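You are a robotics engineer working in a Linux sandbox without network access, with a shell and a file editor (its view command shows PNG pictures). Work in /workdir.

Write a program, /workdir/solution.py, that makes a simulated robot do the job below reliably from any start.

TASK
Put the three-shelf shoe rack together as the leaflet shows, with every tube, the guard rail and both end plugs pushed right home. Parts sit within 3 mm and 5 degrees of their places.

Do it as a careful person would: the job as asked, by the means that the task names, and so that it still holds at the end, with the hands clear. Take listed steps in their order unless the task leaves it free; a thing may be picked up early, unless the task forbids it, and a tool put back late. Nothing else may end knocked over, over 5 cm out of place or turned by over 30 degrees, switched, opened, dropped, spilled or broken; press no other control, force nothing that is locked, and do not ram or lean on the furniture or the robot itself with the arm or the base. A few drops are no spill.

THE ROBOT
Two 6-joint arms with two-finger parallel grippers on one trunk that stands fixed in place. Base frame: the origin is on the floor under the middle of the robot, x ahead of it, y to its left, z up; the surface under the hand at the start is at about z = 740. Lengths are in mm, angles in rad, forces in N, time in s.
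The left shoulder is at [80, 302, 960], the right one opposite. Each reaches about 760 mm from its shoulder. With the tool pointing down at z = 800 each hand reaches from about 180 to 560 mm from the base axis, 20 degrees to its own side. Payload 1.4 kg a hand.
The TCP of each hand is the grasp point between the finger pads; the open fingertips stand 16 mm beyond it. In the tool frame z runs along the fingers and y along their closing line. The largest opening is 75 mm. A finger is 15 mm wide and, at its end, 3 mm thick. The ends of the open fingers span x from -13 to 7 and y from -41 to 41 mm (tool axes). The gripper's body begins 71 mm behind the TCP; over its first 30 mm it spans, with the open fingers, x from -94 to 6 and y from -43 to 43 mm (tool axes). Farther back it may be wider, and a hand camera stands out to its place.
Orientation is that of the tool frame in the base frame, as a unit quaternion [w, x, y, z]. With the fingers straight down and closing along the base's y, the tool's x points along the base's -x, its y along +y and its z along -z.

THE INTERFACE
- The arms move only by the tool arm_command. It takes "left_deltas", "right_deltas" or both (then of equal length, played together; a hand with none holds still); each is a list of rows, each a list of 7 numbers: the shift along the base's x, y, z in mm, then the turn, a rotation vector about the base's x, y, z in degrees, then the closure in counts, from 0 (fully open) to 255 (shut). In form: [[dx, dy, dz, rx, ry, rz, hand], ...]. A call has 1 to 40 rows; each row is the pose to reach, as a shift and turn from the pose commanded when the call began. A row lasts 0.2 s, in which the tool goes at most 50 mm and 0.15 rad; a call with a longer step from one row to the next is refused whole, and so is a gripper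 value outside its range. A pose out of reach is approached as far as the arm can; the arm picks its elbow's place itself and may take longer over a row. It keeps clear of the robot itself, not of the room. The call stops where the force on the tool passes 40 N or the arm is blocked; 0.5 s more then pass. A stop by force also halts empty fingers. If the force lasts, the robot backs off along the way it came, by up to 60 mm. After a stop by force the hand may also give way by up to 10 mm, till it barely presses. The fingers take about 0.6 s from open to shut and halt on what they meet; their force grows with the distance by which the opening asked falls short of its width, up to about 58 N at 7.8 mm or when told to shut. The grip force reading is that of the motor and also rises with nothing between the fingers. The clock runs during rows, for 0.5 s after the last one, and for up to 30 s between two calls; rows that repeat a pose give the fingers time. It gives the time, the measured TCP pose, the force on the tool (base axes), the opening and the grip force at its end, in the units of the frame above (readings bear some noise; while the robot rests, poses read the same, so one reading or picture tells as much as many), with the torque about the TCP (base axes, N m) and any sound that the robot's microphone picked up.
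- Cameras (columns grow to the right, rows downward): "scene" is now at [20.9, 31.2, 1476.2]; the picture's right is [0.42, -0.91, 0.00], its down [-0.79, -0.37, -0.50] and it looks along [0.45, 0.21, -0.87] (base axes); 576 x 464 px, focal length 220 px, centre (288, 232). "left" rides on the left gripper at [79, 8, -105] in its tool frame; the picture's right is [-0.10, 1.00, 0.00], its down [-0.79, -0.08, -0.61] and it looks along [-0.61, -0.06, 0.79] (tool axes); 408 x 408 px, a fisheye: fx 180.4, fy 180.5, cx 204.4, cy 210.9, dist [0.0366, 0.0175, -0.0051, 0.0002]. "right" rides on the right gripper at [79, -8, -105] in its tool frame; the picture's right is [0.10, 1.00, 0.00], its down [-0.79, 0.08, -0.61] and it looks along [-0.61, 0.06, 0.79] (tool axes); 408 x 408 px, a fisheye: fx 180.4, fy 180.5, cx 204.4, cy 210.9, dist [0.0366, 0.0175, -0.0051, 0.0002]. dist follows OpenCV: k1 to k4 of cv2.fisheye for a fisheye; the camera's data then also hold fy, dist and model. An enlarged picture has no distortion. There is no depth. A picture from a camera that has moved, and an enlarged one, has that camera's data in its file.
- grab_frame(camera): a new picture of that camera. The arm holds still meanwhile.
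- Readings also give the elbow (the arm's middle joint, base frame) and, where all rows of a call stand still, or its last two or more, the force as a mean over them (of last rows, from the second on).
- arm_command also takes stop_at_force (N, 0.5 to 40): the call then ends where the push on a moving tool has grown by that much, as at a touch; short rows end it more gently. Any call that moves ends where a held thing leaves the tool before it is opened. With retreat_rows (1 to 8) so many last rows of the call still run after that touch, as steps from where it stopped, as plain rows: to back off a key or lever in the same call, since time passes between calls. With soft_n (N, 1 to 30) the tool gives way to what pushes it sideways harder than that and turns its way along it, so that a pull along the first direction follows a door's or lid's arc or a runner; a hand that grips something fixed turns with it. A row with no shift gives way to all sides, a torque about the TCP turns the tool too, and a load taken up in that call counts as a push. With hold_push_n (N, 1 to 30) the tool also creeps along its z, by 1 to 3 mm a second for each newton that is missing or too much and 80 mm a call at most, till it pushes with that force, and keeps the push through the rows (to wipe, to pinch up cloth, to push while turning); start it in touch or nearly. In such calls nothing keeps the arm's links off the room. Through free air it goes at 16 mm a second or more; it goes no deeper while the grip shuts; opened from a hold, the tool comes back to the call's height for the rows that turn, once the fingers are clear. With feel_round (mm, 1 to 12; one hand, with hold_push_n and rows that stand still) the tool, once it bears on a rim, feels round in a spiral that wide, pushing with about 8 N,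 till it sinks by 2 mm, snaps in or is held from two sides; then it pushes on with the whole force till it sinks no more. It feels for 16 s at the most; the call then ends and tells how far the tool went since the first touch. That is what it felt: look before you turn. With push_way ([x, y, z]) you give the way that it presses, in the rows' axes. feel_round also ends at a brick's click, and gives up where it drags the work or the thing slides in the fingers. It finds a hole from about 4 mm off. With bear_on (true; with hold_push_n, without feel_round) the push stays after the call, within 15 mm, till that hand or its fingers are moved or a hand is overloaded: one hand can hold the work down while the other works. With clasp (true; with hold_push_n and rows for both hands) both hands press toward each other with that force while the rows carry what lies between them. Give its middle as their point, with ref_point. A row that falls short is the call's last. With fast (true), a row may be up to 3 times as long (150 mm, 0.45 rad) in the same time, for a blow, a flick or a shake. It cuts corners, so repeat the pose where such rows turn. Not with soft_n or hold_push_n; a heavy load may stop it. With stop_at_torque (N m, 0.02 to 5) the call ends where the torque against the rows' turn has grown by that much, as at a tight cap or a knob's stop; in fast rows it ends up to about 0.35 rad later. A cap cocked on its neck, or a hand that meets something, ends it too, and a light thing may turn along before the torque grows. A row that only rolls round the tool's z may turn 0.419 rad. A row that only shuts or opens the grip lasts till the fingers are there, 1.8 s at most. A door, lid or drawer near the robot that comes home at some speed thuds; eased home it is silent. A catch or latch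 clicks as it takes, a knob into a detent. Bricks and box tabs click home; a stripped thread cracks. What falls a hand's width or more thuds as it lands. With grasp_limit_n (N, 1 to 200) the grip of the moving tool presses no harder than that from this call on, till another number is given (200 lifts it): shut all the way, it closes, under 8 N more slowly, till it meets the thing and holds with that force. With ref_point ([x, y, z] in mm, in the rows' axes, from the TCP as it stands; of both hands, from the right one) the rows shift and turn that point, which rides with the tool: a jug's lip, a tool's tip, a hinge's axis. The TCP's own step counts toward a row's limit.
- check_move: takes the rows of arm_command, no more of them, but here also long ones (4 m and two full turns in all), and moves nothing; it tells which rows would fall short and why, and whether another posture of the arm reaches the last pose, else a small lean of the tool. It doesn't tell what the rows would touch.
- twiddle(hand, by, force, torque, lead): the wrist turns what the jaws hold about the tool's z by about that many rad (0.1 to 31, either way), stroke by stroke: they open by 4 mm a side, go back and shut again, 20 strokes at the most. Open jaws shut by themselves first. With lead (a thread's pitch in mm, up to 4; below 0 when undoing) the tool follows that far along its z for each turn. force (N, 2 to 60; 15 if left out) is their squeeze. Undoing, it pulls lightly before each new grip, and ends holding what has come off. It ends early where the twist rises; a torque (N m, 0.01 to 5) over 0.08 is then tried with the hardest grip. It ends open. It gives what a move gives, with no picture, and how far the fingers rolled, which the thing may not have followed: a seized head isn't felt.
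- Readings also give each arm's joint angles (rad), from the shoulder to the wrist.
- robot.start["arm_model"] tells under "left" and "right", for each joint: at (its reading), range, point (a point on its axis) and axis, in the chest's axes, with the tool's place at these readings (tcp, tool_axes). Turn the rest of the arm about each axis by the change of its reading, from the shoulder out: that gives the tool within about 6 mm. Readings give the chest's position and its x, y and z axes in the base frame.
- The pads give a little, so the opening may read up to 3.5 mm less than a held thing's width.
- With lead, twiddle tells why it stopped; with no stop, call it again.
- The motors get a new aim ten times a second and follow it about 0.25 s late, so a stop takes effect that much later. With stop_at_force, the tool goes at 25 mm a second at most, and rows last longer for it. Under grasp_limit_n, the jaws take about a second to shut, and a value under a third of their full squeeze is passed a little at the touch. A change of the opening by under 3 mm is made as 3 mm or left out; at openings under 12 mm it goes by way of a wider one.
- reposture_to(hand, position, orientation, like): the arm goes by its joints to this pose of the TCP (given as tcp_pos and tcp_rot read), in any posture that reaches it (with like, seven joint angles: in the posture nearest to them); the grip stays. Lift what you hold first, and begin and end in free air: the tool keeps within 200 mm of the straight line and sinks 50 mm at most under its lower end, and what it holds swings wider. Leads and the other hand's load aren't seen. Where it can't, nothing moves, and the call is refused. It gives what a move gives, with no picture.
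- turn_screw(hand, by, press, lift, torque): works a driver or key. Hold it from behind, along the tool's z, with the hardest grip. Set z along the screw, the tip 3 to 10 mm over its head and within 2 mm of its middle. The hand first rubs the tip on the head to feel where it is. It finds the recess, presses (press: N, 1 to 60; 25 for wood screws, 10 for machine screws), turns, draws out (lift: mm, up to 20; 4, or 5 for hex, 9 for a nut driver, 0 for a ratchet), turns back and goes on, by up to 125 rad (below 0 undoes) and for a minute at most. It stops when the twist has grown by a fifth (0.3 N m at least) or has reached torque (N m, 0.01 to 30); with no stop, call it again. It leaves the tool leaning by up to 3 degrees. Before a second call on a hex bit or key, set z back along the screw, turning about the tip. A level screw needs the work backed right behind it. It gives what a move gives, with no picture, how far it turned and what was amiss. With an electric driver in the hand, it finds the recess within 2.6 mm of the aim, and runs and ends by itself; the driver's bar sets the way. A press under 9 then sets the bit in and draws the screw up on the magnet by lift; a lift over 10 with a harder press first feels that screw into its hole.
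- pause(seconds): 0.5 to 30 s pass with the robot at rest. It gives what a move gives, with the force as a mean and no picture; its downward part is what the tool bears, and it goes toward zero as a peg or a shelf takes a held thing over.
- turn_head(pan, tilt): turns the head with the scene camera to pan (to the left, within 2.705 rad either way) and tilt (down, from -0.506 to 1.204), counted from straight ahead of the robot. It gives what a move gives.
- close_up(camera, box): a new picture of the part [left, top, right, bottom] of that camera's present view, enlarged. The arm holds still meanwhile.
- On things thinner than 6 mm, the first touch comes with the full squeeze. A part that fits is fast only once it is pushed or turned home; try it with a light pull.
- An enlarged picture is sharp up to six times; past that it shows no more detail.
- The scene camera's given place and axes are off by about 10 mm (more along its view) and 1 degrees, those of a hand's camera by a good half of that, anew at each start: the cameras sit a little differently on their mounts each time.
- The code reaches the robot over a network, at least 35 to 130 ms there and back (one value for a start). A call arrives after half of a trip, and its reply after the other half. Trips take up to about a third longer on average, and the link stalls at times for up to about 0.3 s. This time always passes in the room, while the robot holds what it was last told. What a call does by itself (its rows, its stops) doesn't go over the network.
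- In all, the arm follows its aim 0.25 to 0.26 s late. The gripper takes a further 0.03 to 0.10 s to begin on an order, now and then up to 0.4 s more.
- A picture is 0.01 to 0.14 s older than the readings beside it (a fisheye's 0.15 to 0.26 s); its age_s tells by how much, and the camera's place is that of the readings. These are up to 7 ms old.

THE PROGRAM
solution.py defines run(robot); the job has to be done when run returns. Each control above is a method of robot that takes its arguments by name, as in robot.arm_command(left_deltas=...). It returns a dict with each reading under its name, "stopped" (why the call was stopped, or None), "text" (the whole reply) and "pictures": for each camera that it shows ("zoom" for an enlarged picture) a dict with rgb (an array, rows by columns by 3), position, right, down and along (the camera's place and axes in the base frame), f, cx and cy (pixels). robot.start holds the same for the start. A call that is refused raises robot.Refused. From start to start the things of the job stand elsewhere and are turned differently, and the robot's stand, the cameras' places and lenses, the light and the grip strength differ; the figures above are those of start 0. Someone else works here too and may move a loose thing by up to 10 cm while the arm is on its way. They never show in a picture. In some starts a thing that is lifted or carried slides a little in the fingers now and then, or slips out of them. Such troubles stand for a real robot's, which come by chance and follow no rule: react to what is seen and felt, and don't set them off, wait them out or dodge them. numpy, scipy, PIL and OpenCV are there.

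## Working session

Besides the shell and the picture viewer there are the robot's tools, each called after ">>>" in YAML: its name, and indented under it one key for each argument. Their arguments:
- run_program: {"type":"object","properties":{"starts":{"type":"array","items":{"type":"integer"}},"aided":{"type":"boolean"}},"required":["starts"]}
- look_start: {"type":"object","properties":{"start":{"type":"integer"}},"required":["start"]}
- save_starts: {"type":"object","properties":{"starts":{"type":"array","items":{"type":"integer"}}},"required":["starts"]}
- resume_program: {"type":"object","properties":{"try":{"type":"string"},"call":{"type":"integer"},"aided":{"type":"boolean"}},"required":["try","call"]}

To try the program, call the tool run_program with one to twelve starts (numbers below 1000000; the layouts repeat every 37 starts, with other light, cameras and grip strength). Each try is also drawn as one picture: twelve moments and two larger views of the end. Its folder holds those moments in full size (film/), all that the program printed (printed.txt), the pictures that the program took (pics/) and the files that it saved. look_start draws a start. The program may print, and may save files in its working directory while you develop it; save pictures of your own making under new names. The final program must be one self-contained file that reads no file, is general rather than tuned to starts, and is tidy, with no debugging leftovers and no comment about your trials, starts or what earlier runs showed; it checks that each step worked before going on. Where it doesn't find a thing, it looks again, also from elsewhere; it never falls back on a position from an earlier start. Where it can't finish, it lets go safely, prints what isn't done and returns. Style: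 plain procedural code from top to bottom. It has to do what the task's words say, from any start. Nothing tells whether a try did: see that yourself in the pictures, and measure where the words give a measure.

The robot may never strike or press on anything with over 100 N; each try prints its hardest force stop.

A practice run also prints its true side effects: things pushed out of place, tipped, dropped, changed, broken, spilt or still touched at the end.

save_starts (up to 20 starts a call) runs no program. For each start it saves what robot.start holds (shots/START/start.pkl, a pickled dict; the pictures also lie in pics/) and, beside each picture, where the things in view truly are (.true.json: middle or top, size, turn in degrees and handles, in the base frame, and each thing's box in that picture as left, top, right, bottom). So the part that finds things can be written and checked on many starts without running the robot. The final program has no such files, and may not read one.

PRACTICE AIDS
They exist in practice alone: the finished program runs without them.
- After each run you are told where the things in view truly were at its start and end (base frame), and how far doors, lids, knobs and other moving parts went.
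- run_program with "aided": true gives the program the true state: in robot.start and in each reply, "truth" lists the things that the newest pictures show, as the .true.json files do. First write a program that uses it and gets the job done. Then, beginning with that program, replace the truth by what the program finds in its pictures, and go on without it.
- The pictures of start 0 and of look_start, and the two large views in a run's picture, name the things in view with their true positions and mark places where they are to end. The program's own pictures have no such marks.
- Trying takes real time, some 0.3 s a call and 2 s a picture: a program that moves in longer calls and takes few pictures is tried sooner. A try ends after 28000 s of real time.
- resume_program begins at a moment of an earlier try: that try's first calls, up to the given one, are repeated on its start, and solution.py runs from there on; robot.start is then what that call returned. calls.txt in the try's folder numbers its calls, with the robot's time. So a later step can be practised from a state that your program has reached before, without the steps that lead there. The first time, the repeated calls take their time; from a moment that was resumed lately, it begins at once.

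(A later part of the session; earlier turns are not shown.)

```bash
cd /workdir && sed -n 1,480p src/steps.py
```

```text
# ---------------------------------------------------------------- what stands where

PITCH, SOCKET_DEPTH = 167.0, 18.0
TABLE_Z, WALL_Y = 740.0, -460.0


def map_things():
    """Rebuild the boxes that the arms keep clear of."""
    S['boxes'] = {}
    block('table', (100, -900, 600), (1400, 1400, TABLE_Z))
    block('pole', (-60, -45, 0), (30, 45, 1600))
    block('room', (-400, -900, 0), (1400, WALL_Y, 1600))
    x0, x1, y0, y1 = S['work']
    block('beyond', (x1, -900, 0), (1400, 1400, 1500))
    block('right of the work', (x0, -900, 0), (1400, y0, 865))
    x0, x1, y0, y1 = S['board']
    block('board', (x0 + 42, y0, 0), (x1, y1 - 6, BOARD_Z + 27))
    for kind in ('loose', 'rack'):
        for k, T in enumerate(S[kind]):
            box((kind, k), T @ shift(z=-19), (HALF_LENGTH + 8, HALF_WIDTH + 8, 19))
    for k, T in enumerate(S['tubes']):
        box(('tube', k), T @ shift(z=-TUBE_LENGTH / 2), (5, 5, TUBE_LENGTH / 2))
    for k, T in enumerate(S['panels']):
        box(('panel', k), T @ shift(z=-PANEL_HEIGHT / 2), (HALF_WIDTH + 8, 8, PANEL_HEIGHT / 2))
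    for T in (S['rail'], S['guard']):
        if T is not None:
            box('rail', T @ shift(z=-35), (HALF_LENGTH + 15, 5, 40))
    for level, k in S['posts']:
        box(('post', level, k), post_top(level, k) @ shift(z=-TUBE_LENGTH / 2), (5, 5, TUBE_LENGTH / 2))
    for level, end in S['walls']:
        box(('wall', level, end), S['rack'][level] @ shift(end * HALF_LENGTH, 0, PANEL_HEIGHT / 2), (8, HALF_WIDTH + 8, PANEL_HEIGHT / 2))


def named(kind):
    return [name for name in S['boxes'] if name[0] == kind]


def socket(level, k):
    return put(S['rack'][level], SOCKETS[k])


def ends_from_right(level):
    return sorted((-1, 1), key=lambda end: end * S['rack'][level][1, 0])


def end_sockets(level, end):
    """The near and the far socket at one end of a shelf."""
    return sorted((k for k in range(4) if SOCKETS[k, 0] * end > 0), key=lambda k: socket(level, k)[0])


def post_top(level, k):
    return shift(*socket(level, k) + (TUBE_LENGTH - SOCKET_DEPTH) * UP)


def radial(hand, heading, radius, z, pitch, yaw=0.0, roll=0.0):
    """Tool pose given round the arm's foot."""
    a = np.radians(heading)
    p = np.r_[S[hand]['point'][0][:2] + radius * np.array([np.cos(a), np.sin(a)]), z]
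    return tool(p, heading + yaw, pitch, roll)


def park(hand):
    """Take a hand out of the scene camera's way. What it holds stays as upright as it is."""
    heading, arm = 80 if hand == 'left' else 0, S[hand]
    target = radial(hand, heading, 270, 1060, 55) if hand == 'left' else radial(hand, heading, 185, 1120, 35)
    if arm['held']:
        R = turn([0, 0, np.radians(heading) - np.arctan2(*where(hand)[1::-1, 2])]) @ where(hand)[:3, :3]
        options = [(0, rigid(R, radial(hand, heading, radius, z, 0)[:3, 3])) for radius in (270, 360, 450) for z in (1060, 1140)]
        target = easiest(options, lambda G, least: ease(hand, [G], arm['gap'], arm['held'], least=least), -99)[0]
    if np.abs(reach(hand, target) - arm['q']).max() > 0.05:
        travel(hand, target)


def board_pictures():
    park('left')
    x0, x1, y0, y1 = S['board']
    return [close_view('scene', [[x, y + dy, z] for x in (x0, x1) for dy in (-75, 75) for z in (760, 916)], 0)
            for y in np.linspace(y0 + 60, y1 - 60, 4)]


def in_hand(part):
    return sum(bool(S[hand]['held']) and S[hand]['held']['own'][2] is part[2] for hand in ('left', 'right'))


def off_rack(point):
    return (np.abs(put(inv(S['rack'][0]), point)[:2]) > [HALF_LENGTH + 15, HALF_WIDTH + 15]).any()


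def look_at_board():
    """Find the tubes and the panels that are still to be used."""
    pictures = board_pictures()
    S['tubes'] = find_tubes(pictures, 8 - len(S['posts']) - in_hand(TUBE_LOAD), lambda p: off_rack(p) and p[0] < S['board'][1] + 110)
    S['panels'] = find_panels(pictures, 4 - len(S['walls']) - in_hand(PANEL_LOAD))
    return pictures


def misses_at(T):
    """How often a grip has failed at this place."""
    return sum(np.linalg.norm(T[:3, 3] - p) < 12 for p in S['missed'])


def survey_table():
    """Find the shelves and the parts on the board. Says whether all were found."""
    shelves = survey_shelves()
    if shelves is None:
        return False
    right, middle, left = shelves
    S.update(rack=[middle], loose=[left, right], spare=left, posts=[], walls=[], rail=None, guard=None, plugs=[], caps=[], missed=[])
    corners = [put(T, SOCKETS) for T in shelves]
    S['work'] = corners[0][:, 0].min() - 60, np.vstack(corners)[:, 0].max() + 90, corners[0][:, 1].min() - 45, corners[2][:, 1].max()
    S['board'] = corners[1][:, 0].min() - 250, corners[1][:, 0].min() - 25, corners[0][:, 1].max() + 80, corners[2][:, 1].min() - 20
    pictures = look_at_board()
    if len(S['tubes']) < 8 or len(S['panels']) < 4:
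        return False
    points = np.vstack([T[:3, 3] for T in S['tubes']] + [put(T, [side * HALF_WIDTH, 0, 0]) for T in S['panels'] for side in (-1, 1)])
    low, high = points.min(0), points.max(0)
    S['rail'] = find_bar(pictures, (low[0] - 110, low[0]), (low[1] + high[1]) / 2 - 18)
    if S['rail'] is None:
        return False
    S['board'] = S['rail'][0, 3] - 15, high[0] + 10, low[1] - 25, high[1] + 15
    map_things()
    return True


def learn_arms():
    """Show each hand's camera the shelves from several postures."""
    middle, left, right = [T @ PRINT_FACE for T in S['rack'] + S['loose']]
    ahead = 0.4 * (middle[0, 3] - 595)
    views = dict(
        left=[(50, 380, 1030, 70, 0, 0, [left, middle]), (35, 520, 1020, 45, 25, -25, [left, middle]),
              (20, 400, 1050, 70, -40, 25, [middle, left]), (0, 520, 1010, 35, 0, 0, [middle, left]),
              (-10, 330, 1030, 60, 35, 30, [middle, left]), (-25, 520, 1000, 50, -30, -30, [right, middle]),
              (-45, 380, 1020, 72, 25, 0, [right, middle]), (-10, 400, 1060, 45, 0, -45, [middle, right])],
        right=[(25, 380, 1030, 70, 0, 0, [right, middle]), (35, 520, 1030, 45, 25, -25, [middle, right]),
               (45, 400, 1040, 70, -40, 25, [right, middle]), (15, 450, 1010, 45, 40, 30, [right, middle]),
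               (30, 300, 1000, 50, 0, -35, [right, middle])])
    for hand in ('right', 'left'):
        for k, (heading, radius, z, pitch, yaw, roll, faces) in enumerate(views[hand]):
            travel(hand, radial(hand, heading, radius + ahead, z, pitch, yaw, roll))
            locate_hand(hand, faces, rough=k < 4)
        park(hand)
    for hand in ('left', 'right'):  # DEV
        x, sd = S[hand]['x'], np.sqrt(np.diag(S[hand]['cov']))  # DEV
        note(hand, 'off', np.degrees(x[OFFSET]), 'mount', x[MOUNT][:3], np.degrees(x[MOUNT][3:]), 'foot', x[FOOT][:3], np.degrees(x[FOOT][3:]))  # DEV


def get_ready():
    """Find all parts, turning the head anew if need be, and learn where the hands truly are."""
    block('not yet seen', (120, -900, 0), (1400, 1400, 920))
    block('room', (-400, -900, 0), (1400, WALL_Y, 1600))
    for hand in ('right', 'left'):
        park(hand)
    for pan, tilt in ((0.42, 0.9), (0.47, 0.95), (0.36, 0.86), (0.52, 0.88), (0.3, 0.97)):
        call('turn_head', pan=pan, tilt=tilt)
        S['scene'] = camera_pose(whole_view('scene'))
        if survey_table():
            return learn_arms()
    raise Failed('not all parts are to be seen')


# ---------------------------------------------------------------- gripping

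def grip(hand, T, G, start, opening, width, check):
    """Go from the tool pose `start` straight to G, on the part at T, and shut the fingers on that width."""
    S['missed'].append(T[:3, 3])
    fingers(hand, opening, 2)
    travel(hand, start)
    if not check():
        raise Failed('a part is no longer where it was')
    settle(hand, start, within=(1.2, 3))
    line(hand, G, 10, touch=True)
    if np.linalg.norm(where(hand)[:3, 3] - G[:3, 3]) < 7:
        settle(hand, G, within=(1.0, 1.2), tries=2)
        if width[0] < fingers(hand, 0) < width[1]:
            return S['missed'].pop()
    note('grip failed', S[hand]['gap'], where(hand)[:3, 3] - G[:3, 3])  # DEV
    fingers(hand, opening)
    line(hand, start, 15)
    raise Failed('the fingers do not get hold of a part')


def let_go(hand, opening):
    S[hand]['held'] = None
    fingers(hand, opening)


def put_down(hand):
    """Leave what the hand holds at a place where it rests safely."""
    arm = S[hand]
    T, _ = easiest([(0, T) for T in arm['held']['rests']],
                   lambda T, least: ease(hand, [tool_for(hand, T), tool_for(hand, shift(z=45) @ T)], 26, least=least), -99)
    travel(hand, tool_for(hand, shift(z=45) @ T), 22)
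    settle(hand, tool_for(hand, shift(z=32) @ T))
    line(hand, tool_for(hand, T), 4, touch=True)
    let_go(hand, 28)
    back_off(hand)


FINGER_CORNER = np.array([7.0, 0, 16])


def corner_at(point, heading, pitch):
    """Tool pose with the fingers' lowest corner at a point."""
    return tool(point, heading, pitch) @ shift(*-FINGER_CORNER)


def press_on(point, force):
    """Push down on a point of the rack with the left hand's shut fingers."""
    options = [(abs(pitch - 50) / 300 + abs(yaw) / 300, corner_at(point, bearing('left', point) + yaw, pitch))
               for pitch in range(10, 81, 10) for yaw in range(-48, 49, 16)]
    G, _ = easiest(options, lambda G, least: ease('left', [G, shift(z=20) @ G], 0, skip=[*named('rack'), *named('post'), *named('wall'), 'rail'], least=least), -0.3)
    if G is None:
        raise Failed('a place to press on is out of reach')
    fingers('left', 0)
    travel('left', shift(z=20) @ G)
    line('left', shift(z=-3) @ G, 4, touch=True)
    press('left', -force * UP, FINGER_CORNER)
    rise('left', 30, 10)


def meeting_place(giving, taking, approach, part, opening, least):
    """Pose of a part at which the right hand can offer it and the left one take it, coming from `approach`, and its worth."""
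    held = load(inv(giving), *part)

    def rate(T, least):
        worth = ease('right', [T @ giving, T @ giving @ shift(z=-40)], opening, held, ['other arm'], least, NOTHING)
        if worth > least:
            other = balls('right', joints_for('right', T @ giving, 2)[0], opening, None)
            worth = min(worth, ease('left', [T @ taking, T @ approach], opening, least=least, other=other))
        return worth

    heading = np.arctan2(taking[1, 2], taking[0, 2])
    options = [(abs(yaw + 10) / 300 + abs(y) / 1500 + abs(z - 1000) / 1500 + abs(x - 320) / 1500,
                flat(x, y, z, np.radians(yaw) - heading) @ shift(*-taking[:3, 3]))
               for x in range(240, 441, 20) for y in range(-60, 101, 20) for z in (920, 940, 980, 1020, 1060) for yaw in (-55, -40, -25, -10, -3, 5, 20)]
    return easiest(options, rate, least)


def plan_hand_over(givings, takings, part, opening):
    """The best of some grips of the right hand and of the left one (each with its approach), and where they meet."""
    best, least = None, -0.2
    for giving, (taking, approach) in itertools.product(givings, takings):
        meeting, least = meeting_place(giving, taking, approach, part, opening, least)
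        if meeting is not None:
            best = giving, (meeting, taking, approach)
    if best is None:
        raise Failed('the hands find no place to meet')
    note('meeting', best[0][:3, 3], best[1][1][:3, 3], (best[1][0] @ best[1][1])[:3, 3], np.degrees(yaw_of(best[1][0])), least)  # DEV
    return best


def hand_over(meeting, taking, approach, opening, width, see, rest):
    """Pass what the right hand holds to the left one, which comes from `approach` and grips at `taking` (in the part's frame)."""
    travel('right', tool_for('right', meeting), 22)
    fingers('left', opening, 2)
    for _ in range(3):
        see('right')
        T = held_at('right')
        travel('left', T @ approach)
        settle('left', T @ approach, within=(1.2, 2))
        line('left', T @ taking, 8, touch=True)
        e = settle('left', T @ taking, within=(1.0, 1.2), tries=2)
        note('taking', e)  # DEV
        if width[0] < fingers('left', 0) < width[1]:
            spare = S['spare'][:2, 3]
            take_up('left', T, S['right']['held']['own'], [flat(*spare, TABLE_Z, yaw) @ rest for yaw in np.radians(range(0, 360, 15))])
            let_go('right', opening)
            back_off('right', 40, 12)
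            return park('right')
        fingers('left', opening)
        line('left', T @ approach, 12)
        park('left')
    raise Failed('the left hand does not get hold of the part')


# ---------------------------------------------------------------- the base shelf

SHELF_LOAD = 1.6, np.array([0, 0, -15.0]), np.insert(grid(-201, 201, -103, 103, 33.5, -19).reshape(-1, 3), 3, 19, axis=1)
BAR_WIDTH = (10.0, 16.0)


def bar_grip(end, side, along, pitch):
    """Tool pose on an end bar, in the shelf's frame."""
    return tool([end * HALF_LENGTH, side * along, -7], 90 * side, pitch)


def find_shelf_near(old):
    """Pose of a level shelf that was last seen at `old`."""
    new = see_shelf_on(old, old[2, 3])
    if new is None:
        park('left')
        for guess in search_print(whole_view('scene'), old[2, 3], old)[:1]:
            new = see_shelf_on(guess, old[2, 3], rough=True)
    if new is None:
        raise Failed('a shelf is not to be seen')
    return levelled(new)


def see_rack():
    """Bring the rack's pose up to date from its uppermost shelf. Says how far it has moved."""
    old = S['rack'][-1]
    new = find_shelf_near(old)
    S['rack'] = [new @ inv(old) @ T for T in S['rack']]
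    map_things()
    return np.linalg.norm(put(new, SOCKETS) - put(old, SOCKETS), axis=1).max()


def base_place():
    """Where the base shelf has to lie for the left hand to reach its far sockets, or None if it does."""
    T, foot = S['rack'][0], S['left']['point'][0] + S['left']['x'][FOOT][:3]
    far = np.linalg.norm((put(T, SOCKETS) - foot)[:, :2], axis=1).max()
    beside = max([put(L, SOCKETS)[:, 1].max() for L in S['loose'] if L[1, 3] < T[1, 3]], default=-1e3)
    y = max(foot[1], beside + HALF_LENGTH + 30)
    x = max(S['board'][1] + HALF_WIDTH + 20, min(T[0, 3], foot[0] + 512))
    place = flat(x, y, RIM_Z, np.copysign(np.pi / 2, yaw_of(T)))
    return place if far > max(655, np.linalg.norm((put(place, SOCKETS) - foot)[:, :2], axis=1).max() + 6) else None


def plan_base(T, place):
    """Grip on the base shelf, and the poses through which it is drawn to `place`, or part of the way there."""
    def rate(option, least):
        G, way = option
        return min(ease('left', [T @ G, shift(z=40) @ T @ G], 28, skip=[('rack', 0), 'table'], least=least),
                   ease('left', [pose @ G for pose in way], 20, skip=[('rack', 0), 'table'], least=least))

    ways = [(1 - share, [flat(T[0, 3], goal[1, 3], RIM_Z, yaw_of(goal)), goal]) for share in (1, 0.7, 0.4) for goal in [blend(T, place, share)]]
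    best, worth = easiest([(cost + abs(along) / 500, (bar_grip(end, np.sign(T[0, 1]), along, pitch), way)) for cost, way in ways
                           for end in (-1, 1) for along in range(-84, 40, 12) for pitch in range(35, 66, 5)], rate, -0.8)
    if best is None:
        raise Failed('no grip on the base shelf is within reach')
    note('base', T[:2, 3], place[:2, 3], best[1][1][:2, 3], 'grip', best[0][:2, 3], np.degrees(np.arcsin(-best[0][2, 2])), worth)  # DEV
    return best


def bring_base_near():
    if S['left']['held']:
        let_go('left', 20)
        rise('left', 45, 15)
    for _ in range(5):
        see_rack()
        T, place = S['rack'][0], base_place()
        if place is None:
            return
        G, way = plan_base(T, place)
        grip('left', T, T @ G, shift(z=40) @ T @ G, 28, BAR_WIDTH, lambda: see_rack() < 3)
        take_up('left', T, SHELF_LOAD)
        for pose in (T, *way):
            line('left', tool_for('left', shift(z=6) @ pose), 12)
        S['left']['held']['weight'] = 0
        line('left', tool_for('left', way[-1]), 6, touch=True)
        let_go('left', 20)
        S['rack'] = way[-1:]
        map_things()
        rise('left', 45, 15)
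    raise Failed('the base shelf does not come within reach')


# ---------------------------------------------------------------- the tubes

TUBE_LOAD = 0.2, np.array([0, 0, -80.0]), np.insert(np.linspace([0, 0, -5], [0, 0, -160], 12), 3, 6, axis=1)
TUBE_TIP = np.array([0, 0, -TUBE_LENGTH])
TUBE_WIDTH = (7.0, 10.5)


def beside_socket(level, k):
    """Shift from a seated part to a place outside the socket, where the cameras see both its tip and the rim."""
    back = (S['left']['point'][0] - socket(level, k)) * [1, 1, 0]
    nearer = unit(back) * np.clip(np.linalg.norm(back) - 680, 0, 10)
    return shift(*np.sign(SOCKETS[k, 0]) * 20 * S['rack'][level][:3, 0] + nearer + (SOCKET_DEPTH + 12) * UP)


def turned_to(T, hold, heading):
    """Tool pose on an upright part at T. `hold` is the tool's pose in that part's frame, which is turned to this heading."""
    return flat(*T[:3, 3], np.radians(heading) - np.arctan2(hold[1, 2], hold[0, 2])) @ hold


def tube_seating(level, k, hold, least):
    """Best tool pose that seats a tube in socket k, with the tool at `hold` in the tube's frame, and its worth."""
    mouth = socket(level, k)
    out, view = bearing('left', mouth), np.degrees(np.arctan2(*(mouth - S['scene'][:3, 3])[1::-1]))

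    def rate(G, least):
        hover = beside_socket(level, k) @ G
        sight = 0.6 + 0.4 * max(-1.2, in_sight('left', hover, mouth, [('rack', level), 'board']))
        return min(ease('left', [hover, G, G @ shift(z=-45)], 24, least=least), 1) * sight if sight > least else -9

    return easiest([(abs(yaw) / 300 + max(0, 30 - abs(out + yaw - view)) / 60, turned_to(post_top(level, k), hold, out + yaw))
                    for yaw in (0, -12, 12, -24, 24, -40, 40, 55)], rate, least)


def plan_tube(level, k):
    """Which tube to take for socket k, with what tool pose, and how far under its top."""
    order = [(T[0, 3] if level else -T[1, 3]) for T in S['tubes']]
    plans = {}

    def rate_pick(option, least):
        n, G, depth = option
        return ease('left', [G, shift(z=depth + 24) @ G, shift(z=TUBE_LENGTH + 20) @ G], 24, skip=[('tube', n)], least=least)

    def rate(option, least):
        depth, pitch, short = option
        hold = tool(-depth * UP, 0, pitch) @ shift(z=-short)
        place, placing = tube_seating(level, k, hold, least)
        if place is None:
            return -9
        picks = [(abs(yaw) / 400 + (order[n] - min(order)) / 250 + 0.3 * misses_at(T), (n, turned_to(T, hold, bearing('left', T[:3, 3]) + yaw), depth))
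                 for n, T in enumerate(S['tubes']) for yaw in (0, -15, 15, -30, 30, -45, 45, -60, 60)]
        plans[option], picking = easiest(picks, rate_pick, least)
        return min(placing, picking) if plans[option] else -9

    best, worth = easiest([(abs(pitch - 50) / 300 + (depth - 32) / 300 + short / 28, (depth, pitch, short)) for depth in (32, 45, 53, 60, 70)
                           for pitch in range(5, 70, 5) for short in (0, 7)], rate, -0.8)
    note('plan tube', level, k, best, worth)  # DEV
    if best is None:
        raise Failed('no tube is found that can be brought to a socket')
    return plans[best]


def rod_is_there(T, radius, skip):
    """Check a standing tube or sleeve (its top at T) with the hand's camera, and let the arm learn from it."""
    picture = close_view('left', put(T, [[0, 0, 6], [0, 0, -55]]), 14)
    for doubt in (1.5, 3.5):
        belief = dict(T=T, cov=spread(doubt, [1.5, 1.5, 0.01]))
        if see_sides(belief, picture, [0, 0, -6], [0, 0, -60], radius, skip):
            if see_end(belief, picture, np.zeros(3), UP, radius, skip) and np.linalg.norm(belief['T'][:3, 3] - T[:3, 3]) < 3:
                learn_point('left', picture, T[:3, 3], belief['T'][:3, 3])
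            told('there', belief, T)  # DEV
            return True
    told('there', belief, T)  # DEV
    return False


def see_tube_over(level, k):
    """Measure the held tube against a socket, with the hand's camera and the scene camera."""
    T, mouth, skip = held_at('left'), socket(level, k), [('rack', level)]
    near = close_view('left', [mouth - 3 * UP, put(T, [0, 0, -115])], 14)
    far = close_view('scene', [mouth, put(T, [0, 0, -60])], 22)
    sight_mouth('left', near, mouth, SOCKET_MOUTH)
    beliefs = []
    for slid in (1, 2.5):
        belief = held_belief('left', slid * np.array([3, 2, 3]), [0.7, 2 * slid, 0.7])
        T = belief['T']  # DEV
        seen = [see_sides(belief, near, [0, 0, -155], [0, 0, -112], TUBE_RADIUS, skip),
                see_end(belief, near, TUBE_TIP, -UP, TUBE_RADIUS, skip, plain=True)]
        add_arm_doubt(belief, 'left')
        seen += [see_sides(belief, far, [0, 0, -155], [0, 0, -60], TUBE_RADIUS, skip),
                 see_end(belief, far, TUBE_TIP, -UP, TUBE_RADIUS, skip, plain=True)]
        told('tube', belief, T, TUBE_TIP)  # DEV
        beliefs.append((sum(seen), belief))
        if seen[0] and seen[2] and (seen[1] or seen[3]):
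            break
    seen_held('left', max(beliefs, key=lambda b: b[0])[1]['T'])
    held_truth('tube', [0, 0, -82.5])  # DEV


def upright_at(T, point, own=(0, 0, 0)):
    """The pose T, stood upright by the least turn and moved so that its own point lies at `point`."""
    T = rigid(turn(np.cross(T[:3, 2], UP)) @ T[:3, :3])
    return shift(*point - put(T, own)) @ T


def insert_tube(level, k):
    """Lower the held tube into socket k till it stands on the socket's floor."""
    for offset in ((0, 0), (0, 0), (3.5, 0), (-3.5, 0), (0, 3.5), (0, -3.5)):
        if see_rack() > 8:
            raise Failed('the rack has been moved')
        see_tube_over(level, k)
        mouth, tip = socket(level, k) + [*offset, 0], put(S['left']['held']['pose'], TUBE_TIP)
        at_mouth = tool_for('left', upright_at(held_at('left'), mouth, TUBE_TIP))
        height = put(where('left'), tip)[2] - mouth[2]
        if height < 6:
            rise('left', 10 - height, 8)
        line('left', shift(z=9) @ at_mouth, 6)
        e = settle('left', shift(z=6) @ at_mouth, tip)
        line('left', shift(z=-14) @ at_mouth, 3.5, touch=True)
        depth = mouth[2] - put(where('left'), tip)[2]
        note('insert', e, put(where('left'), tip) - mouth)  # DEV
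        if depth > 6:
```

```bash
cd /workdir && sed -n 480,900p src/steps.py
```

```text
        if depth > 6:
            line('left', shift(z=-SOCKET_DEPTH - 1) @ at_mouth, 5, touch=True)
            bear_down('left', 12)
            depth = mouth[2] - put(where('left'), tip)[2]
            note('  deeper', put(where('left'), tip) - mouth)  # DEV
            if abs(depth - SOCKET_DEPTH) < 5.5:
                return
        line('left', shift(z=12) @ at_mouth, 8)
        line('left', beside_socket(level, k) @ shift(z=-SOCKET_DEPTH) @ at_mouth, 8)
    raise Failed('a tube does not go into its socket')


def take_tube(level, k):
    n, G, depth = plan_tube(level, k)
    T = S['tubes'][n]
    grip('left', T, G, shift(z=depth + 24) @ G, 24, TUBE_WIDTH, lambda: rod_is_there(T, TUBE_RADIUS, [('tube', n)]))
    del S['tubes'][n]
    take_up('left', T, TUBE_LOAD)
    line('left', shift(z=35) @ where('left'), 12)
    line('left', shift(z=TUBE_LENGTH + 20) @ G, 30)


def place_tube(level, k):
    if not S['left']['held']:
        take_tube(level, k)
    place, _ = tube_seating(level, k, inv(S['left']['held']['pose']), -1.5)
    if place is None:
        put_down('left')
        raise Failed('a tube is held so that it cannot be seated')
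    travel('left', beside_socket(level, k) @ place)
    insert_tube(level, k)
    line('left', shift(z=0.5) @ where('left'), 5, touch=True)
    let_go('left', 24)
    S['posts'].append((level, k))
    map_things()
    back_off('left')


def see_post(level, k):
    """Where the top of the tube in socket k is, if that shows, and whether its shaft shows."""
    T, skip = post_top(level, k), [('post', level, k), *named('wall')]
    picture = close_view('scene', put(T, [[0, 0, 0], [0, 0, -60]]), 20)
    belief = dict(T=T, cov=spread([2, 2, 0.05], 0.3))
    top = belief['T'][:3, 3] if see_mouth(belief, picture, np.zeros(3), TUBE_MOUTH, skip) else None
    shaft = see_sides(belief, picture, [0, 0, -8], [0, 0, -40], TUBE_RADIUS, skip)
    told('post', belief, T)  # DEV
    return top, shaft


def count_posts(level):
    """Bring up to date which sockets of a shelf hold a tube."""
    for k in range(4):
        top, shaft = see_post(level, k)
        if top is not None and shaft and (level, k) not in S['posts']:
            S['posts'].append((level, k))
        if top is None and not shaft and (level, k) in S['posts']:
            S['posts'].remove((level, k))
    map_things()


def place_tubes(level):
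    for k in [k for end in ends_from_right(level) for k in end_sockets(level, end)[::-1]]:
        if (level, k) not in S['posts']:
            place_tube(level, k)
    park('left')
    see_rack()
    count_posts(level)
    if len(S['posts']) < 4 * level + 4:
        raise Failed('a tube does not stand in its socket')


# ---------------------------------------------------------------- the panels

PANEL_LOAD = 0.6, np.array([0, 0, -60.0]), np.insert(grid(-112, 112, -112, -10, 17).reshape(-1, 3)[:, [0, 2, 1]], 3, 10, axis=1)
NEAR_SLEEVE, FAR_SLEEVE = np.array([-HALF_WIDTH, 0, 0]), np.array([HALF_WIDTH, 0, 0])
SLEEVE_DOWN = np.array([0, 0, -PANEL_HEIGHT])
SLEEVE_WIDTH = (12.0, 17.0)
PANEL_HOVER = 22.0
SLEEVE_APPROACH = shift(z=-42)


def panel_between(near, far):
    """Pose of an upright panel whose sleeves' lower ends are at these points."""
    return flat(*(near + far) / 2 - SLEEVE_DOWN, np.arctan2(*(far - near)[1::-1]))


def see_standing_panel(n):
    """Exact pose of a panel on the board, which may lean."""
    T, skip = S['panels'][n], named('panel')
    picture = close_view('scene', put(T, [NEAR_SLEEVE, FAR_SLEEVE, NEAR_SLEEVE + SLEEVE_DOWN]), 20)
    belief = dict(T=T, cov=spread([2, 2, 0.5], [4, 0.1, 1]))
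    seen = [see_mouth(belief, picture, sleeve, SLEEVE_MOUTH, skip) for sleeve in (NEAR_SLEEVE, FAR_SLEEVE)]
    see_sides(belief, picture, NEAR_SLEEVE - 12 * UP, NEAR_SLEEVE - 100 * UP, SLEEVE_RADIUS, list(S['boxes']))
    told('standing', belief, T)  # DEV
    if not any(seen):
        raise Failed('a panel is no longer where it was')
    return belief['T']


def plan_panel(seat):
    """Which panel to take, and the tool's pose in its frame, for a panel that is to sit at `seat`.
    The outer panels go first: only the inner ones allow the flat grip that the upper level needs."""
    hover = shift(z=TUBE_LENGTH - SOCKET_DEPTH + PANEL_HOVER) @ seat
    rows = [T[0, 3] for T in S['panels']]
    wanted = (min if len(rows) == 3 else max)(rows, default=0)

    def rate(option, least):
        n, G = option
        T = S['panels'][n]
        placing = ease('left', [hover @ G, seat @ G, seat @ G @ shift(z=-45)], 26, skip=named('post'), least=least)
        return min(placing, ease('left', [T @ G, T @ G @ SLEEVE_APPROACH, shift(z=38) @ T @ G], 22, skip=named('panel'), least=least)) if placing > least else -9

    grips = [(abs(pitch - 45) / 300 + depth / 400 - yaw / 100, tool(NEAR_SLEEVE - depth * UP, yaw, pitch) @ shift(z=yaw / 4))
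             for pitch in range(20, 70, 5) for depth in (13, 35, 50, 62) for yaw in (0, -6, -11, -15)]
    best, worth = easiest([(cost + abs(wanted - T[0, 3]) / 80, (n, G)) for n, T in enumerate(S['panels']) for cost, G in grips], rate, -0.5)
    if best is None:
        raise Failed('no panel is found that can be brought to the rack')
    note('plan panel', best[0], np.degrees(np.arcsin(-best[1][2, 2])), np.degrees(np.arctan2(best[1][1, 2], best[1][0, 2])), best[1][:3, 3], worth)  # DEV
    return best


def far_sleeve_shows(T, q):
    """1 if, with the panel at T and the left arm in this posture, the arm hides nothing round the far sleeve from the scene camera."""
    centres, radii = balls('left', q, S['left']['gap'], None)
    sight = np.linspace(S['scene'][:3, 3], put(T, [FAR_SLEEVE - 8 * UP, FAR_SLEEVE + SLEEVE_DOWN]), 60).reshape(-1, 3)
    return min(1, (cdist(sight, centres) - radii).min() / 22)


def far_sleeve_in_sight():
    """Points along the held panel's far sleeve that the hand's camera sees past the near sleeve and the fingers."""
    T, camera = held_at('left'), camera_of('left')[:3, 3]
    centres, radii = (v[FIRST_FINGER_BALL:FIRST_LOAD_BALL] for v in present_balls('left'))
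    aside = put(inv(T), camera)[1]
    points = np.linspace(FAR_SLEEVE - 115 * UP, FAR_SLEEVE - 8 * UP, 16)
    sight = np.linspace(camera, put(T, points + [0, np.copysign(SLEEVE_RADIUS, aside), 0]), 60)
    free = (np.linalg.norm(sight[:, :, None] - centres, axis=3) > radii).all((0, 2))
    points = points[np.cumprod(free) > 0]
    return points if abs(aside) > 20 and len(points) > 8 else points[:0]


def see_far_sleeve(belief, whole=None):
    """Work the far sleeve's outer edge into a belief about the held panel, from a camera that shows it."""
    T, points = belief['T'], far_sleeve_in_sight()
    if far_sleeve_shows(T, S['left']['q']) > 0.5:
        whole = whole or close_view('scene', put(T, [FAR_SLEEVE, FAR_SLEEVE + SLEEVE_DOWN]), 40)
        if see_cloth_edge(belief, whole, FAR_SLEEVE - 115 * UP, FAR_SLEEVE - 8 * UP, SLEEVE_RADIUS):
            return True
    return len(points) > 0 and see_cloth_edge(belief, close_view('left', put(T, points), 40), points[0], points[-1], SLEEVE_RADIUS)


def see_held_panel(mouth=None):
    """Measure how the panel lies in the fingers. With `mouth`, measure it against that top of a tube."""
    T, skip = held_at('left'), named('post')
    near_end = put(T, NEAR_SLEEVE + SLEEVE_DOWN)
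    close = close_view('left', [near_end if mouth is None else mouth, near_end + 62 * UP], 14)
    whole = close_view('scene', put(T, [NEAR_SLEEVE - 30 * UP, FAR_SLEEVE, NEAR_SLEEVE + SLEEVE_DOWN, FAR_SLEEVE + SLEEVE_DOWN]), 36)
    if mouth is not None:
        sight_mouth('left', close, mouth, TUBE_MOUTH)
    belief = held_belief('left', [2.5, 2, 2.5], [1, 1.5, 1])
    belief['cov'] += carried(spread(0, [0, 0, 3]), shift(HALF_WIDTH))
    T = belief['T']  # DEV
    see_sides(belief, close, NEAR_SLEEVE - 115 * UP, NEAR_SLEEVE - 60 * UP, SLEEVE_RADIUS, skip, 0.5)
    see_end(belief, close, NEAR_SLEEVE + SLEEVE_DOWN, -UP, SLEEVE_RADIUS, skip)
    add_arm_doubt(belief, 'left')
    see_sides(belief, whole, NEAR_SLEEVE - 115 * UP, NEAR_SLEEVE - 12 * UP, SLEEVE_RADIUS, skip, 0.5)
    see_end(belief, whole, NEAR_SLEEVE + SLEEVE_DOWN, -UP, SLEEVE_RADIUS, skip)
    see_far_sleeve(belief, whole)
    told('panel', belief, T, NEAR_SLEEVE + SLEEVE_DOWN, FAR_SLEEVE + SLEEVE_DOWN)  # DEV
    seen_held('left', belief['T'])
    held_truth('panel', [0, 0, -61])  # DEV


def see_panel_twist():
    """Measure how far the held panel has turned about its near sleeve."""
    belief = dict(T=held_at('left'), cov=carried(spread(0.1, [0.1, 0.1, 3]), shift(HALF_WIDTH)))
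    T = belief['T']  # DEV
    if see_far_sleeve(belief):
        seen_held('left', belief['T'])
    told('twist', belief, T, FAR_SLEEVE + SLEEVE_DOWN)  # DEV


def bring_panel_to(hover):
    """Carry the held panel to `hover`. If the hand would hide its far sleeve there, it is shown to the scene camera on the way."""
    arm = S['left']

    def rate(T, least):
        G = tool_for('left', T)
        return min(ease('left', [G], arm['gap'], arm['held'], least=least), far_sleeve_shows(T, joints_for('left', G, 2)[0]))

    shown, worth = easiest([(abs(angle) / 300 + abs(y) / 1000 + x / 1000, shift(-x, y) @ about(put(hover, NEAR_SLEEVE), np.radians(angle) * UP) @ hover)
                            for angle in range(-45, 16, 15) for x in (0, 40) for y in range(0, 321, 80)], rate)
    note('show panel', twist(inv(hover) @ shown), worth)  # DEV
    if not len(far_sleeve_in_sight()) and far_sleeve_shows(hover, reach('left', tool_for('left', hover))) < 0.7 and worth > 0:
        travel('left', tool_for('left', shown))
        see_held_panel()
    travel('left', tool_for('left', hover))


def sleeve_misses(near, far):
    """Where the lower ends of the held panel's sleeves are, from the tops of their tubes."""
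    return put(held_at('left'), [NEAR_SLEEVE + SLEEVE_DOWN, FAR_SLEEVE + SLEEVE_DOWN]) - [near, far]


def thread_far_sleeve(near, far, upright, tilted):
    """With the near sleeve on its tube, lower the far one, trying round about till it goes down. Says whether it did."""
    for ahead, aside in ((0, 0), (0, 0), (0, 3.5), (0, -3.5), (2.5, 0), (-2.5, 0), (0, 7), (0, -7)):
        see_panel_twist()
        tried = shift(*ahead * upright[:3, 0]) @ about(near, aside / (2 * HALF_WIDTH) * UP)
        settle('left', tool_for('left', shift(z=-6) @ tried @ tilted), put(S['left']['held']['pose'], FAR_SLEEVE + SLEEVE_DOWN), (1.5, 3), 2)
        line('left', tool_for('left', shift(z=-18) @ tried @ upright), 3, touch=True)
        note('panel down', ahead, aside, sleeve_misses(near, far).ravel())  # DEV
        if sleeve_misses(near, far)[:, 2].max() < -9:
            see_panel_twist()
            return np.linalg.norm(sleeve_misses(near, far)[1, :2]) < 9
        line('left', tool_for('left', shift(z=-6) @ tried @ tilted), 5)
    return False


def slide_panel_on(near, far):
    """Thread the held panel's sleeves over two tubes, the near one first."""
    upright = panel_between(near, far)
    tilted = about(near, upright[:3, 1] * -0.05) @ upright
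    for _ in range(4):
        bring_panel_to(shift(z=PANEL_HOVER) @ upright)
        see_held_panel(near)
        tip = put(S['left']['held']['pose'], NEAR_SLEEVE + SLEEVE_DOWN)
        line('left', tool_for('left', shift(z=6) @ tilted), 8)
        e = settle('left', tool_for('left', shift(z=4) @ tilted), tip, within=(0.6, 2))
        note('panel above', e, sleeve_misses(near, far).ravel())  # DEV
        line('left', tool_for('left', shift(z=-7) @ tilted), 3, touch=True)
        note('near sleeve', sleeve_misses(near, far).ravel())  # DEV
        if sleeve_misses(near, far)[0, 2] < -3 and thread_far_sleeve(near, far, upright, tilted):
            return
        note('MISHAP panel goes up again')  # DEV
        line('left', shift(z=PANEL_HOVER - sleeve_misses(near, far)[:, 2].min()) @ where('left'), 8)
    raise Failed('a panel does not go over its tubes')


def panel_seat(level, end):
    return panel_between(*[socket(level, k) for k in end_sockets(level, end)])


def see_wall(level, end):
    """Pose of the panel at one end of a shelf, and for each sleeve whether it is right down round its tube."""
    T, skip = panel_seat(level, end), list(S['boxes'])
    picture = close_view('scene', put(T, [NEAR_SLEEVE, FAR_SLEEVE, NEAR_SLEEVE + SLEEVE_DOWN]), 25)
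    belief = dict(T=T, cov=carried(spread([0.7, 0.7, 3], [0.3, 0.3, 2.5]), shift(HALF_WIDTH)))
    see_end(belief, picture, NEAR_SLEEVE + SLEEVE_DOWN, -UP, SLEEVE_RADIUS, skip)
    down = belief['T'][2, 3] < T[2, 3] + 4.5
    see_sides(belief, picture, 0.8 * NEAR_SLEEVE, 0.88 * FAR_SLEEVE, 1.5, skip, 0.7)
    rims = []
    for top in put(T, [NEAR_SLEEVE, FAR_SLEEVE]):
        front = flat(*top, np.arctan2(*(S['scene'][:3, 3] - top)[1::-1]))
        rims.append(blueness(picture, put(front, grid(5.5, 7.5, -3.5, 3.5, 1, 0.5))))
    note('  rims', np.array(rims))  # DEV
    told('wall', belief, T, NEAR_SLEEVE, FAR_SLEEVE)  # DEV
    return belief['T'], [down and rim > 0.25 for rim in rims]


def lift_panel(T, G, skip):
    """Take the panel at T by its near sleeve and lift it off what it stands on."""
    grip('left', T, T @ G, T @ G @ SLEEVE_APPROACH, 22, SLEEVE_WIDTH, lambda: rod_is_there(T @ shift(*NEAR_SLEEVE), SLEEVE_RADIUS, skip))
    take_up('left', T, PANEL_LOAD)
    line('left', shift(z=35) @ T @ G, 10)
    rise('left', TUBE_LENGTH - SOCKET_DEPTH + PANEL_HOVER - 35, 25)


def tube_tops(level, end):
    """The tops of the near and the far tube at one end of a shelf."""
    seen = [(see_post(level, k)[0], post_top(level, k)[:3, 3]) for k in end_sockets(level, end)]
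    return [planned if top is None else top for top, planned in seen]


def place_panel(level, end):
    near, far = tube_tops(level, end)
    if not S['left']['held']:
        n, G = plan_panel(panel_seat(level, end))
        lift_panel(see_standing_panel(n), G, named('panel'))
        del S['panels'][n]
    for _ in range(3):
        map_things()
        G = inv(S['left']['held']['pose'])
        slide_panel_on(near, far)
        line('left', tool_for('left', shift(z=-3) @ panel_seat(level, end)), 15, touch=True)
        note('panel seated', (put(held_at('left'), [NEAR_SLEEVE, FAR_SLEEVE]) - put(panel_seat(level, end), [NEAR_SLEEVE, FAR_SLEEVE])).ravel())  # DEV
        let_go('left', 26)
        S['walls'].append((level, end))
        map_things()
        back_off('left')
        park('left')
        see_rack()
        T, sleeves_down = see_wall(level, end)
        if all(sleeves_down):
            return
        note('MISHAP panel is not down', sleeves_down)  # DEV
        near, far = tube_tops(level, end)
        S['walls'].remove((level, end))
        lift_panel(T, G, named('wall') + named('post'))
    raise Failed('a panel does not go over both its tubes')


def place_panels(level):
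    for end in ends_from_right(level):
        if (level, end) not in S['walls']:
            place_panel(level, end)


# ---------------------------------------------------------------- the upper shelves

def see_loose_shelf(n):
    """Bring a loose shelf's pose up to date. Says how far it has moved."""
    old = S['loose'][n]
    new = find_shelf_near(old)
    S['loose'][n] = new
    map_things()
    return np.linalg.norm(put(new, SOCKETS) - put(old, SOCKETS), axis=1).max()


def see_held_shelf(hand, rough=False):
    T = see_shelf(held_at(hand), spread(12, 3), rough)
    if T is None and not rough:
        return see_held_shelf(hand, True)
    if T is not None:
        note('held shelf', twist(inv(held_at(hand)) @ T) * [1, 1, 1, 57.3, 57.3, 57.3])  # DEV
        seen_held(hand, T)
    return T is not None


def shelf_seat(level):
    return shift(z=PITCH) @ S['rack'][level - 1]


def corner_misses(T, target):
    return put(T, SOCKETS) - put(target, SOCKETS)


def lift_shelf(hand, G):
    """Take the next loose shelf by an end bar and lift it off the table."""
    T = S['loose'][0]
    grip(hand, T, T @ G, shift(z=40) @ T @ G, 28, BAR_WIDTH, lambda: see_loose_shelf(0) < 3)
    del S['loose'][0]
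    take_up(hand, T, SHELF_LOAD)
    line(hand, tool_for(hand, shift(z=3) @ T), 2)
    line(hand, tool_for(hand, shift(z=60) @ T), 12)
    see_held_shelf(hand, True)


def fetch_shelf(grips, rate_placing):
    """Lift the next loose shelf with the right hand and pass it to the left one, on the same end bar."""
    T, side = S['loose'][0], np.sign(S['rack'][0][0, 1])
    end = min((-1, 1), key=lambda end: np.linalg.norm(put(T, [end * HALF_LENGTH, 0, 0]) - S['right']['point'][0]))
    givings = [G for G in (bar_grip(end, side, 72, 70), bar_grip(end, side, 70, 76))
               if ease('right', [T @ G, shift(z=120) @ T @ G], 28, skip=[('loose', 0)]) > -0.1]
    if not givings:
        raise Failed('neither hand can take the shelf')
    takings = [easiest([(cost, G) for cost, G in grips if G[0, 3] * end > 0 and side * G[1, 3] == along], rate_placing, 0)[0] for along in (-70, -60)]
    giving, plan = plan_hand_over(givings, [(G, shift(y=-10 * side, z=35) @ G) for G in takings if G is not None], SHELF_LOAD, 28)
    lift_shelf('right', giving)
    hand_over(*plan, 28, BAR_WIDTH, see_held_shelf, shift(z=RIM_Z - TABLE_Z))


def lower_shelf(level):
    """Set the held shelf on the four tubes below it, so that every corner goes down."""
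    seat = shelf_seat(level)
    above = shift(z=SOCKET_DEPTH + 6) @ seat
    for _ in range(3):
        for _ in range(5):
            see_held_shelf('left')
            misses = corner_misses(held_at('left'), above)
            note('shelf misses', misses.T.ravel())  # DEV
            if np.abs(misses[:, :2]).max() < 1.5 and np.abs(misses[:, 2]).max() < 3:
                break
            line('left', tool_for('left', above), min(8, 0.5 + np.abs(misses).max() / 3))
        line('left', tool_for('left', shift(z=8) @ seat), 2.5, touch=True)
        S['left']['held']['weight'] = 0
        line('left', tool_for('left', shift(z=-6) @ seat), 2.5, touch=True)
        see_held_shelf('left')
        misses = corner_misses(held_at('left'), seat)
        note('shelf down', misses.T.ravel())  # DEV
        if misses[:, 2].max() < 10:
            return
        line('left', tool_for('left', shift(z=15) @ above), 4)
    raise Failed('a shelf does not go onto its tubes')


def take_shelf(hover, seat):
    if not S['loose']:
        raise Failed('a shelf is not to be found')
    see_loose_shelf(0)
    T = S['loose'][0]
    grips = [(abs(along + 30) / 400 + abs(pitch - 40) / 300, bar_grip(end, np.sign(seat[0, 1]), along, pitch)) for end in (-1, 1)
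             for along in range(-70, 40, 10) for pitch in range(15, 66, 3) if (along + 106) * np.tan(np.radians(pitch)) > 17]

    def rate_placing(G, least):
        return ease('left', [hover @ G, seat @ G], 28, least=least)

    def rate_direct(G, least):
        return min(rate_placing(G, least), ease('left', [T @ G, shift(z=60) @ T @ G], 28, skip=[('loose', 0), 'table'], least=least))

    G, worth = easiest(grips, rate_direct, -0.3)
    if G is not None: note('shelf grip', twist(G), np.degrees(np.arcsin(-G[2, 2])), worth)  # DEV
    if G is None:
        fetch_shelf(grips, rate_placing)
    else:
        lift_shelf('left', G)


def seat_shelf(level):
    """Check that every corner of a shelf is right down on its tube, and press on one that is not."""
    for _ in range(4):
        park('left')
        T = see_shelf(S['rack'][level], spread(10, 2))
        if T is None:
            raise Failed('a shelf is not where it was put')
        heights = corner_misses(T, S['rack'][level])[:, 2]
        note('shelf sits', corner_misses(T, S['rack'][level]).T.ravel())  # DEV
        if heights.max() < 2.5:
            return
        press_on(put(T, SOCKETS[heights.argmax()]), 15)
    raise Failed('a shelf does not go right down')
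```

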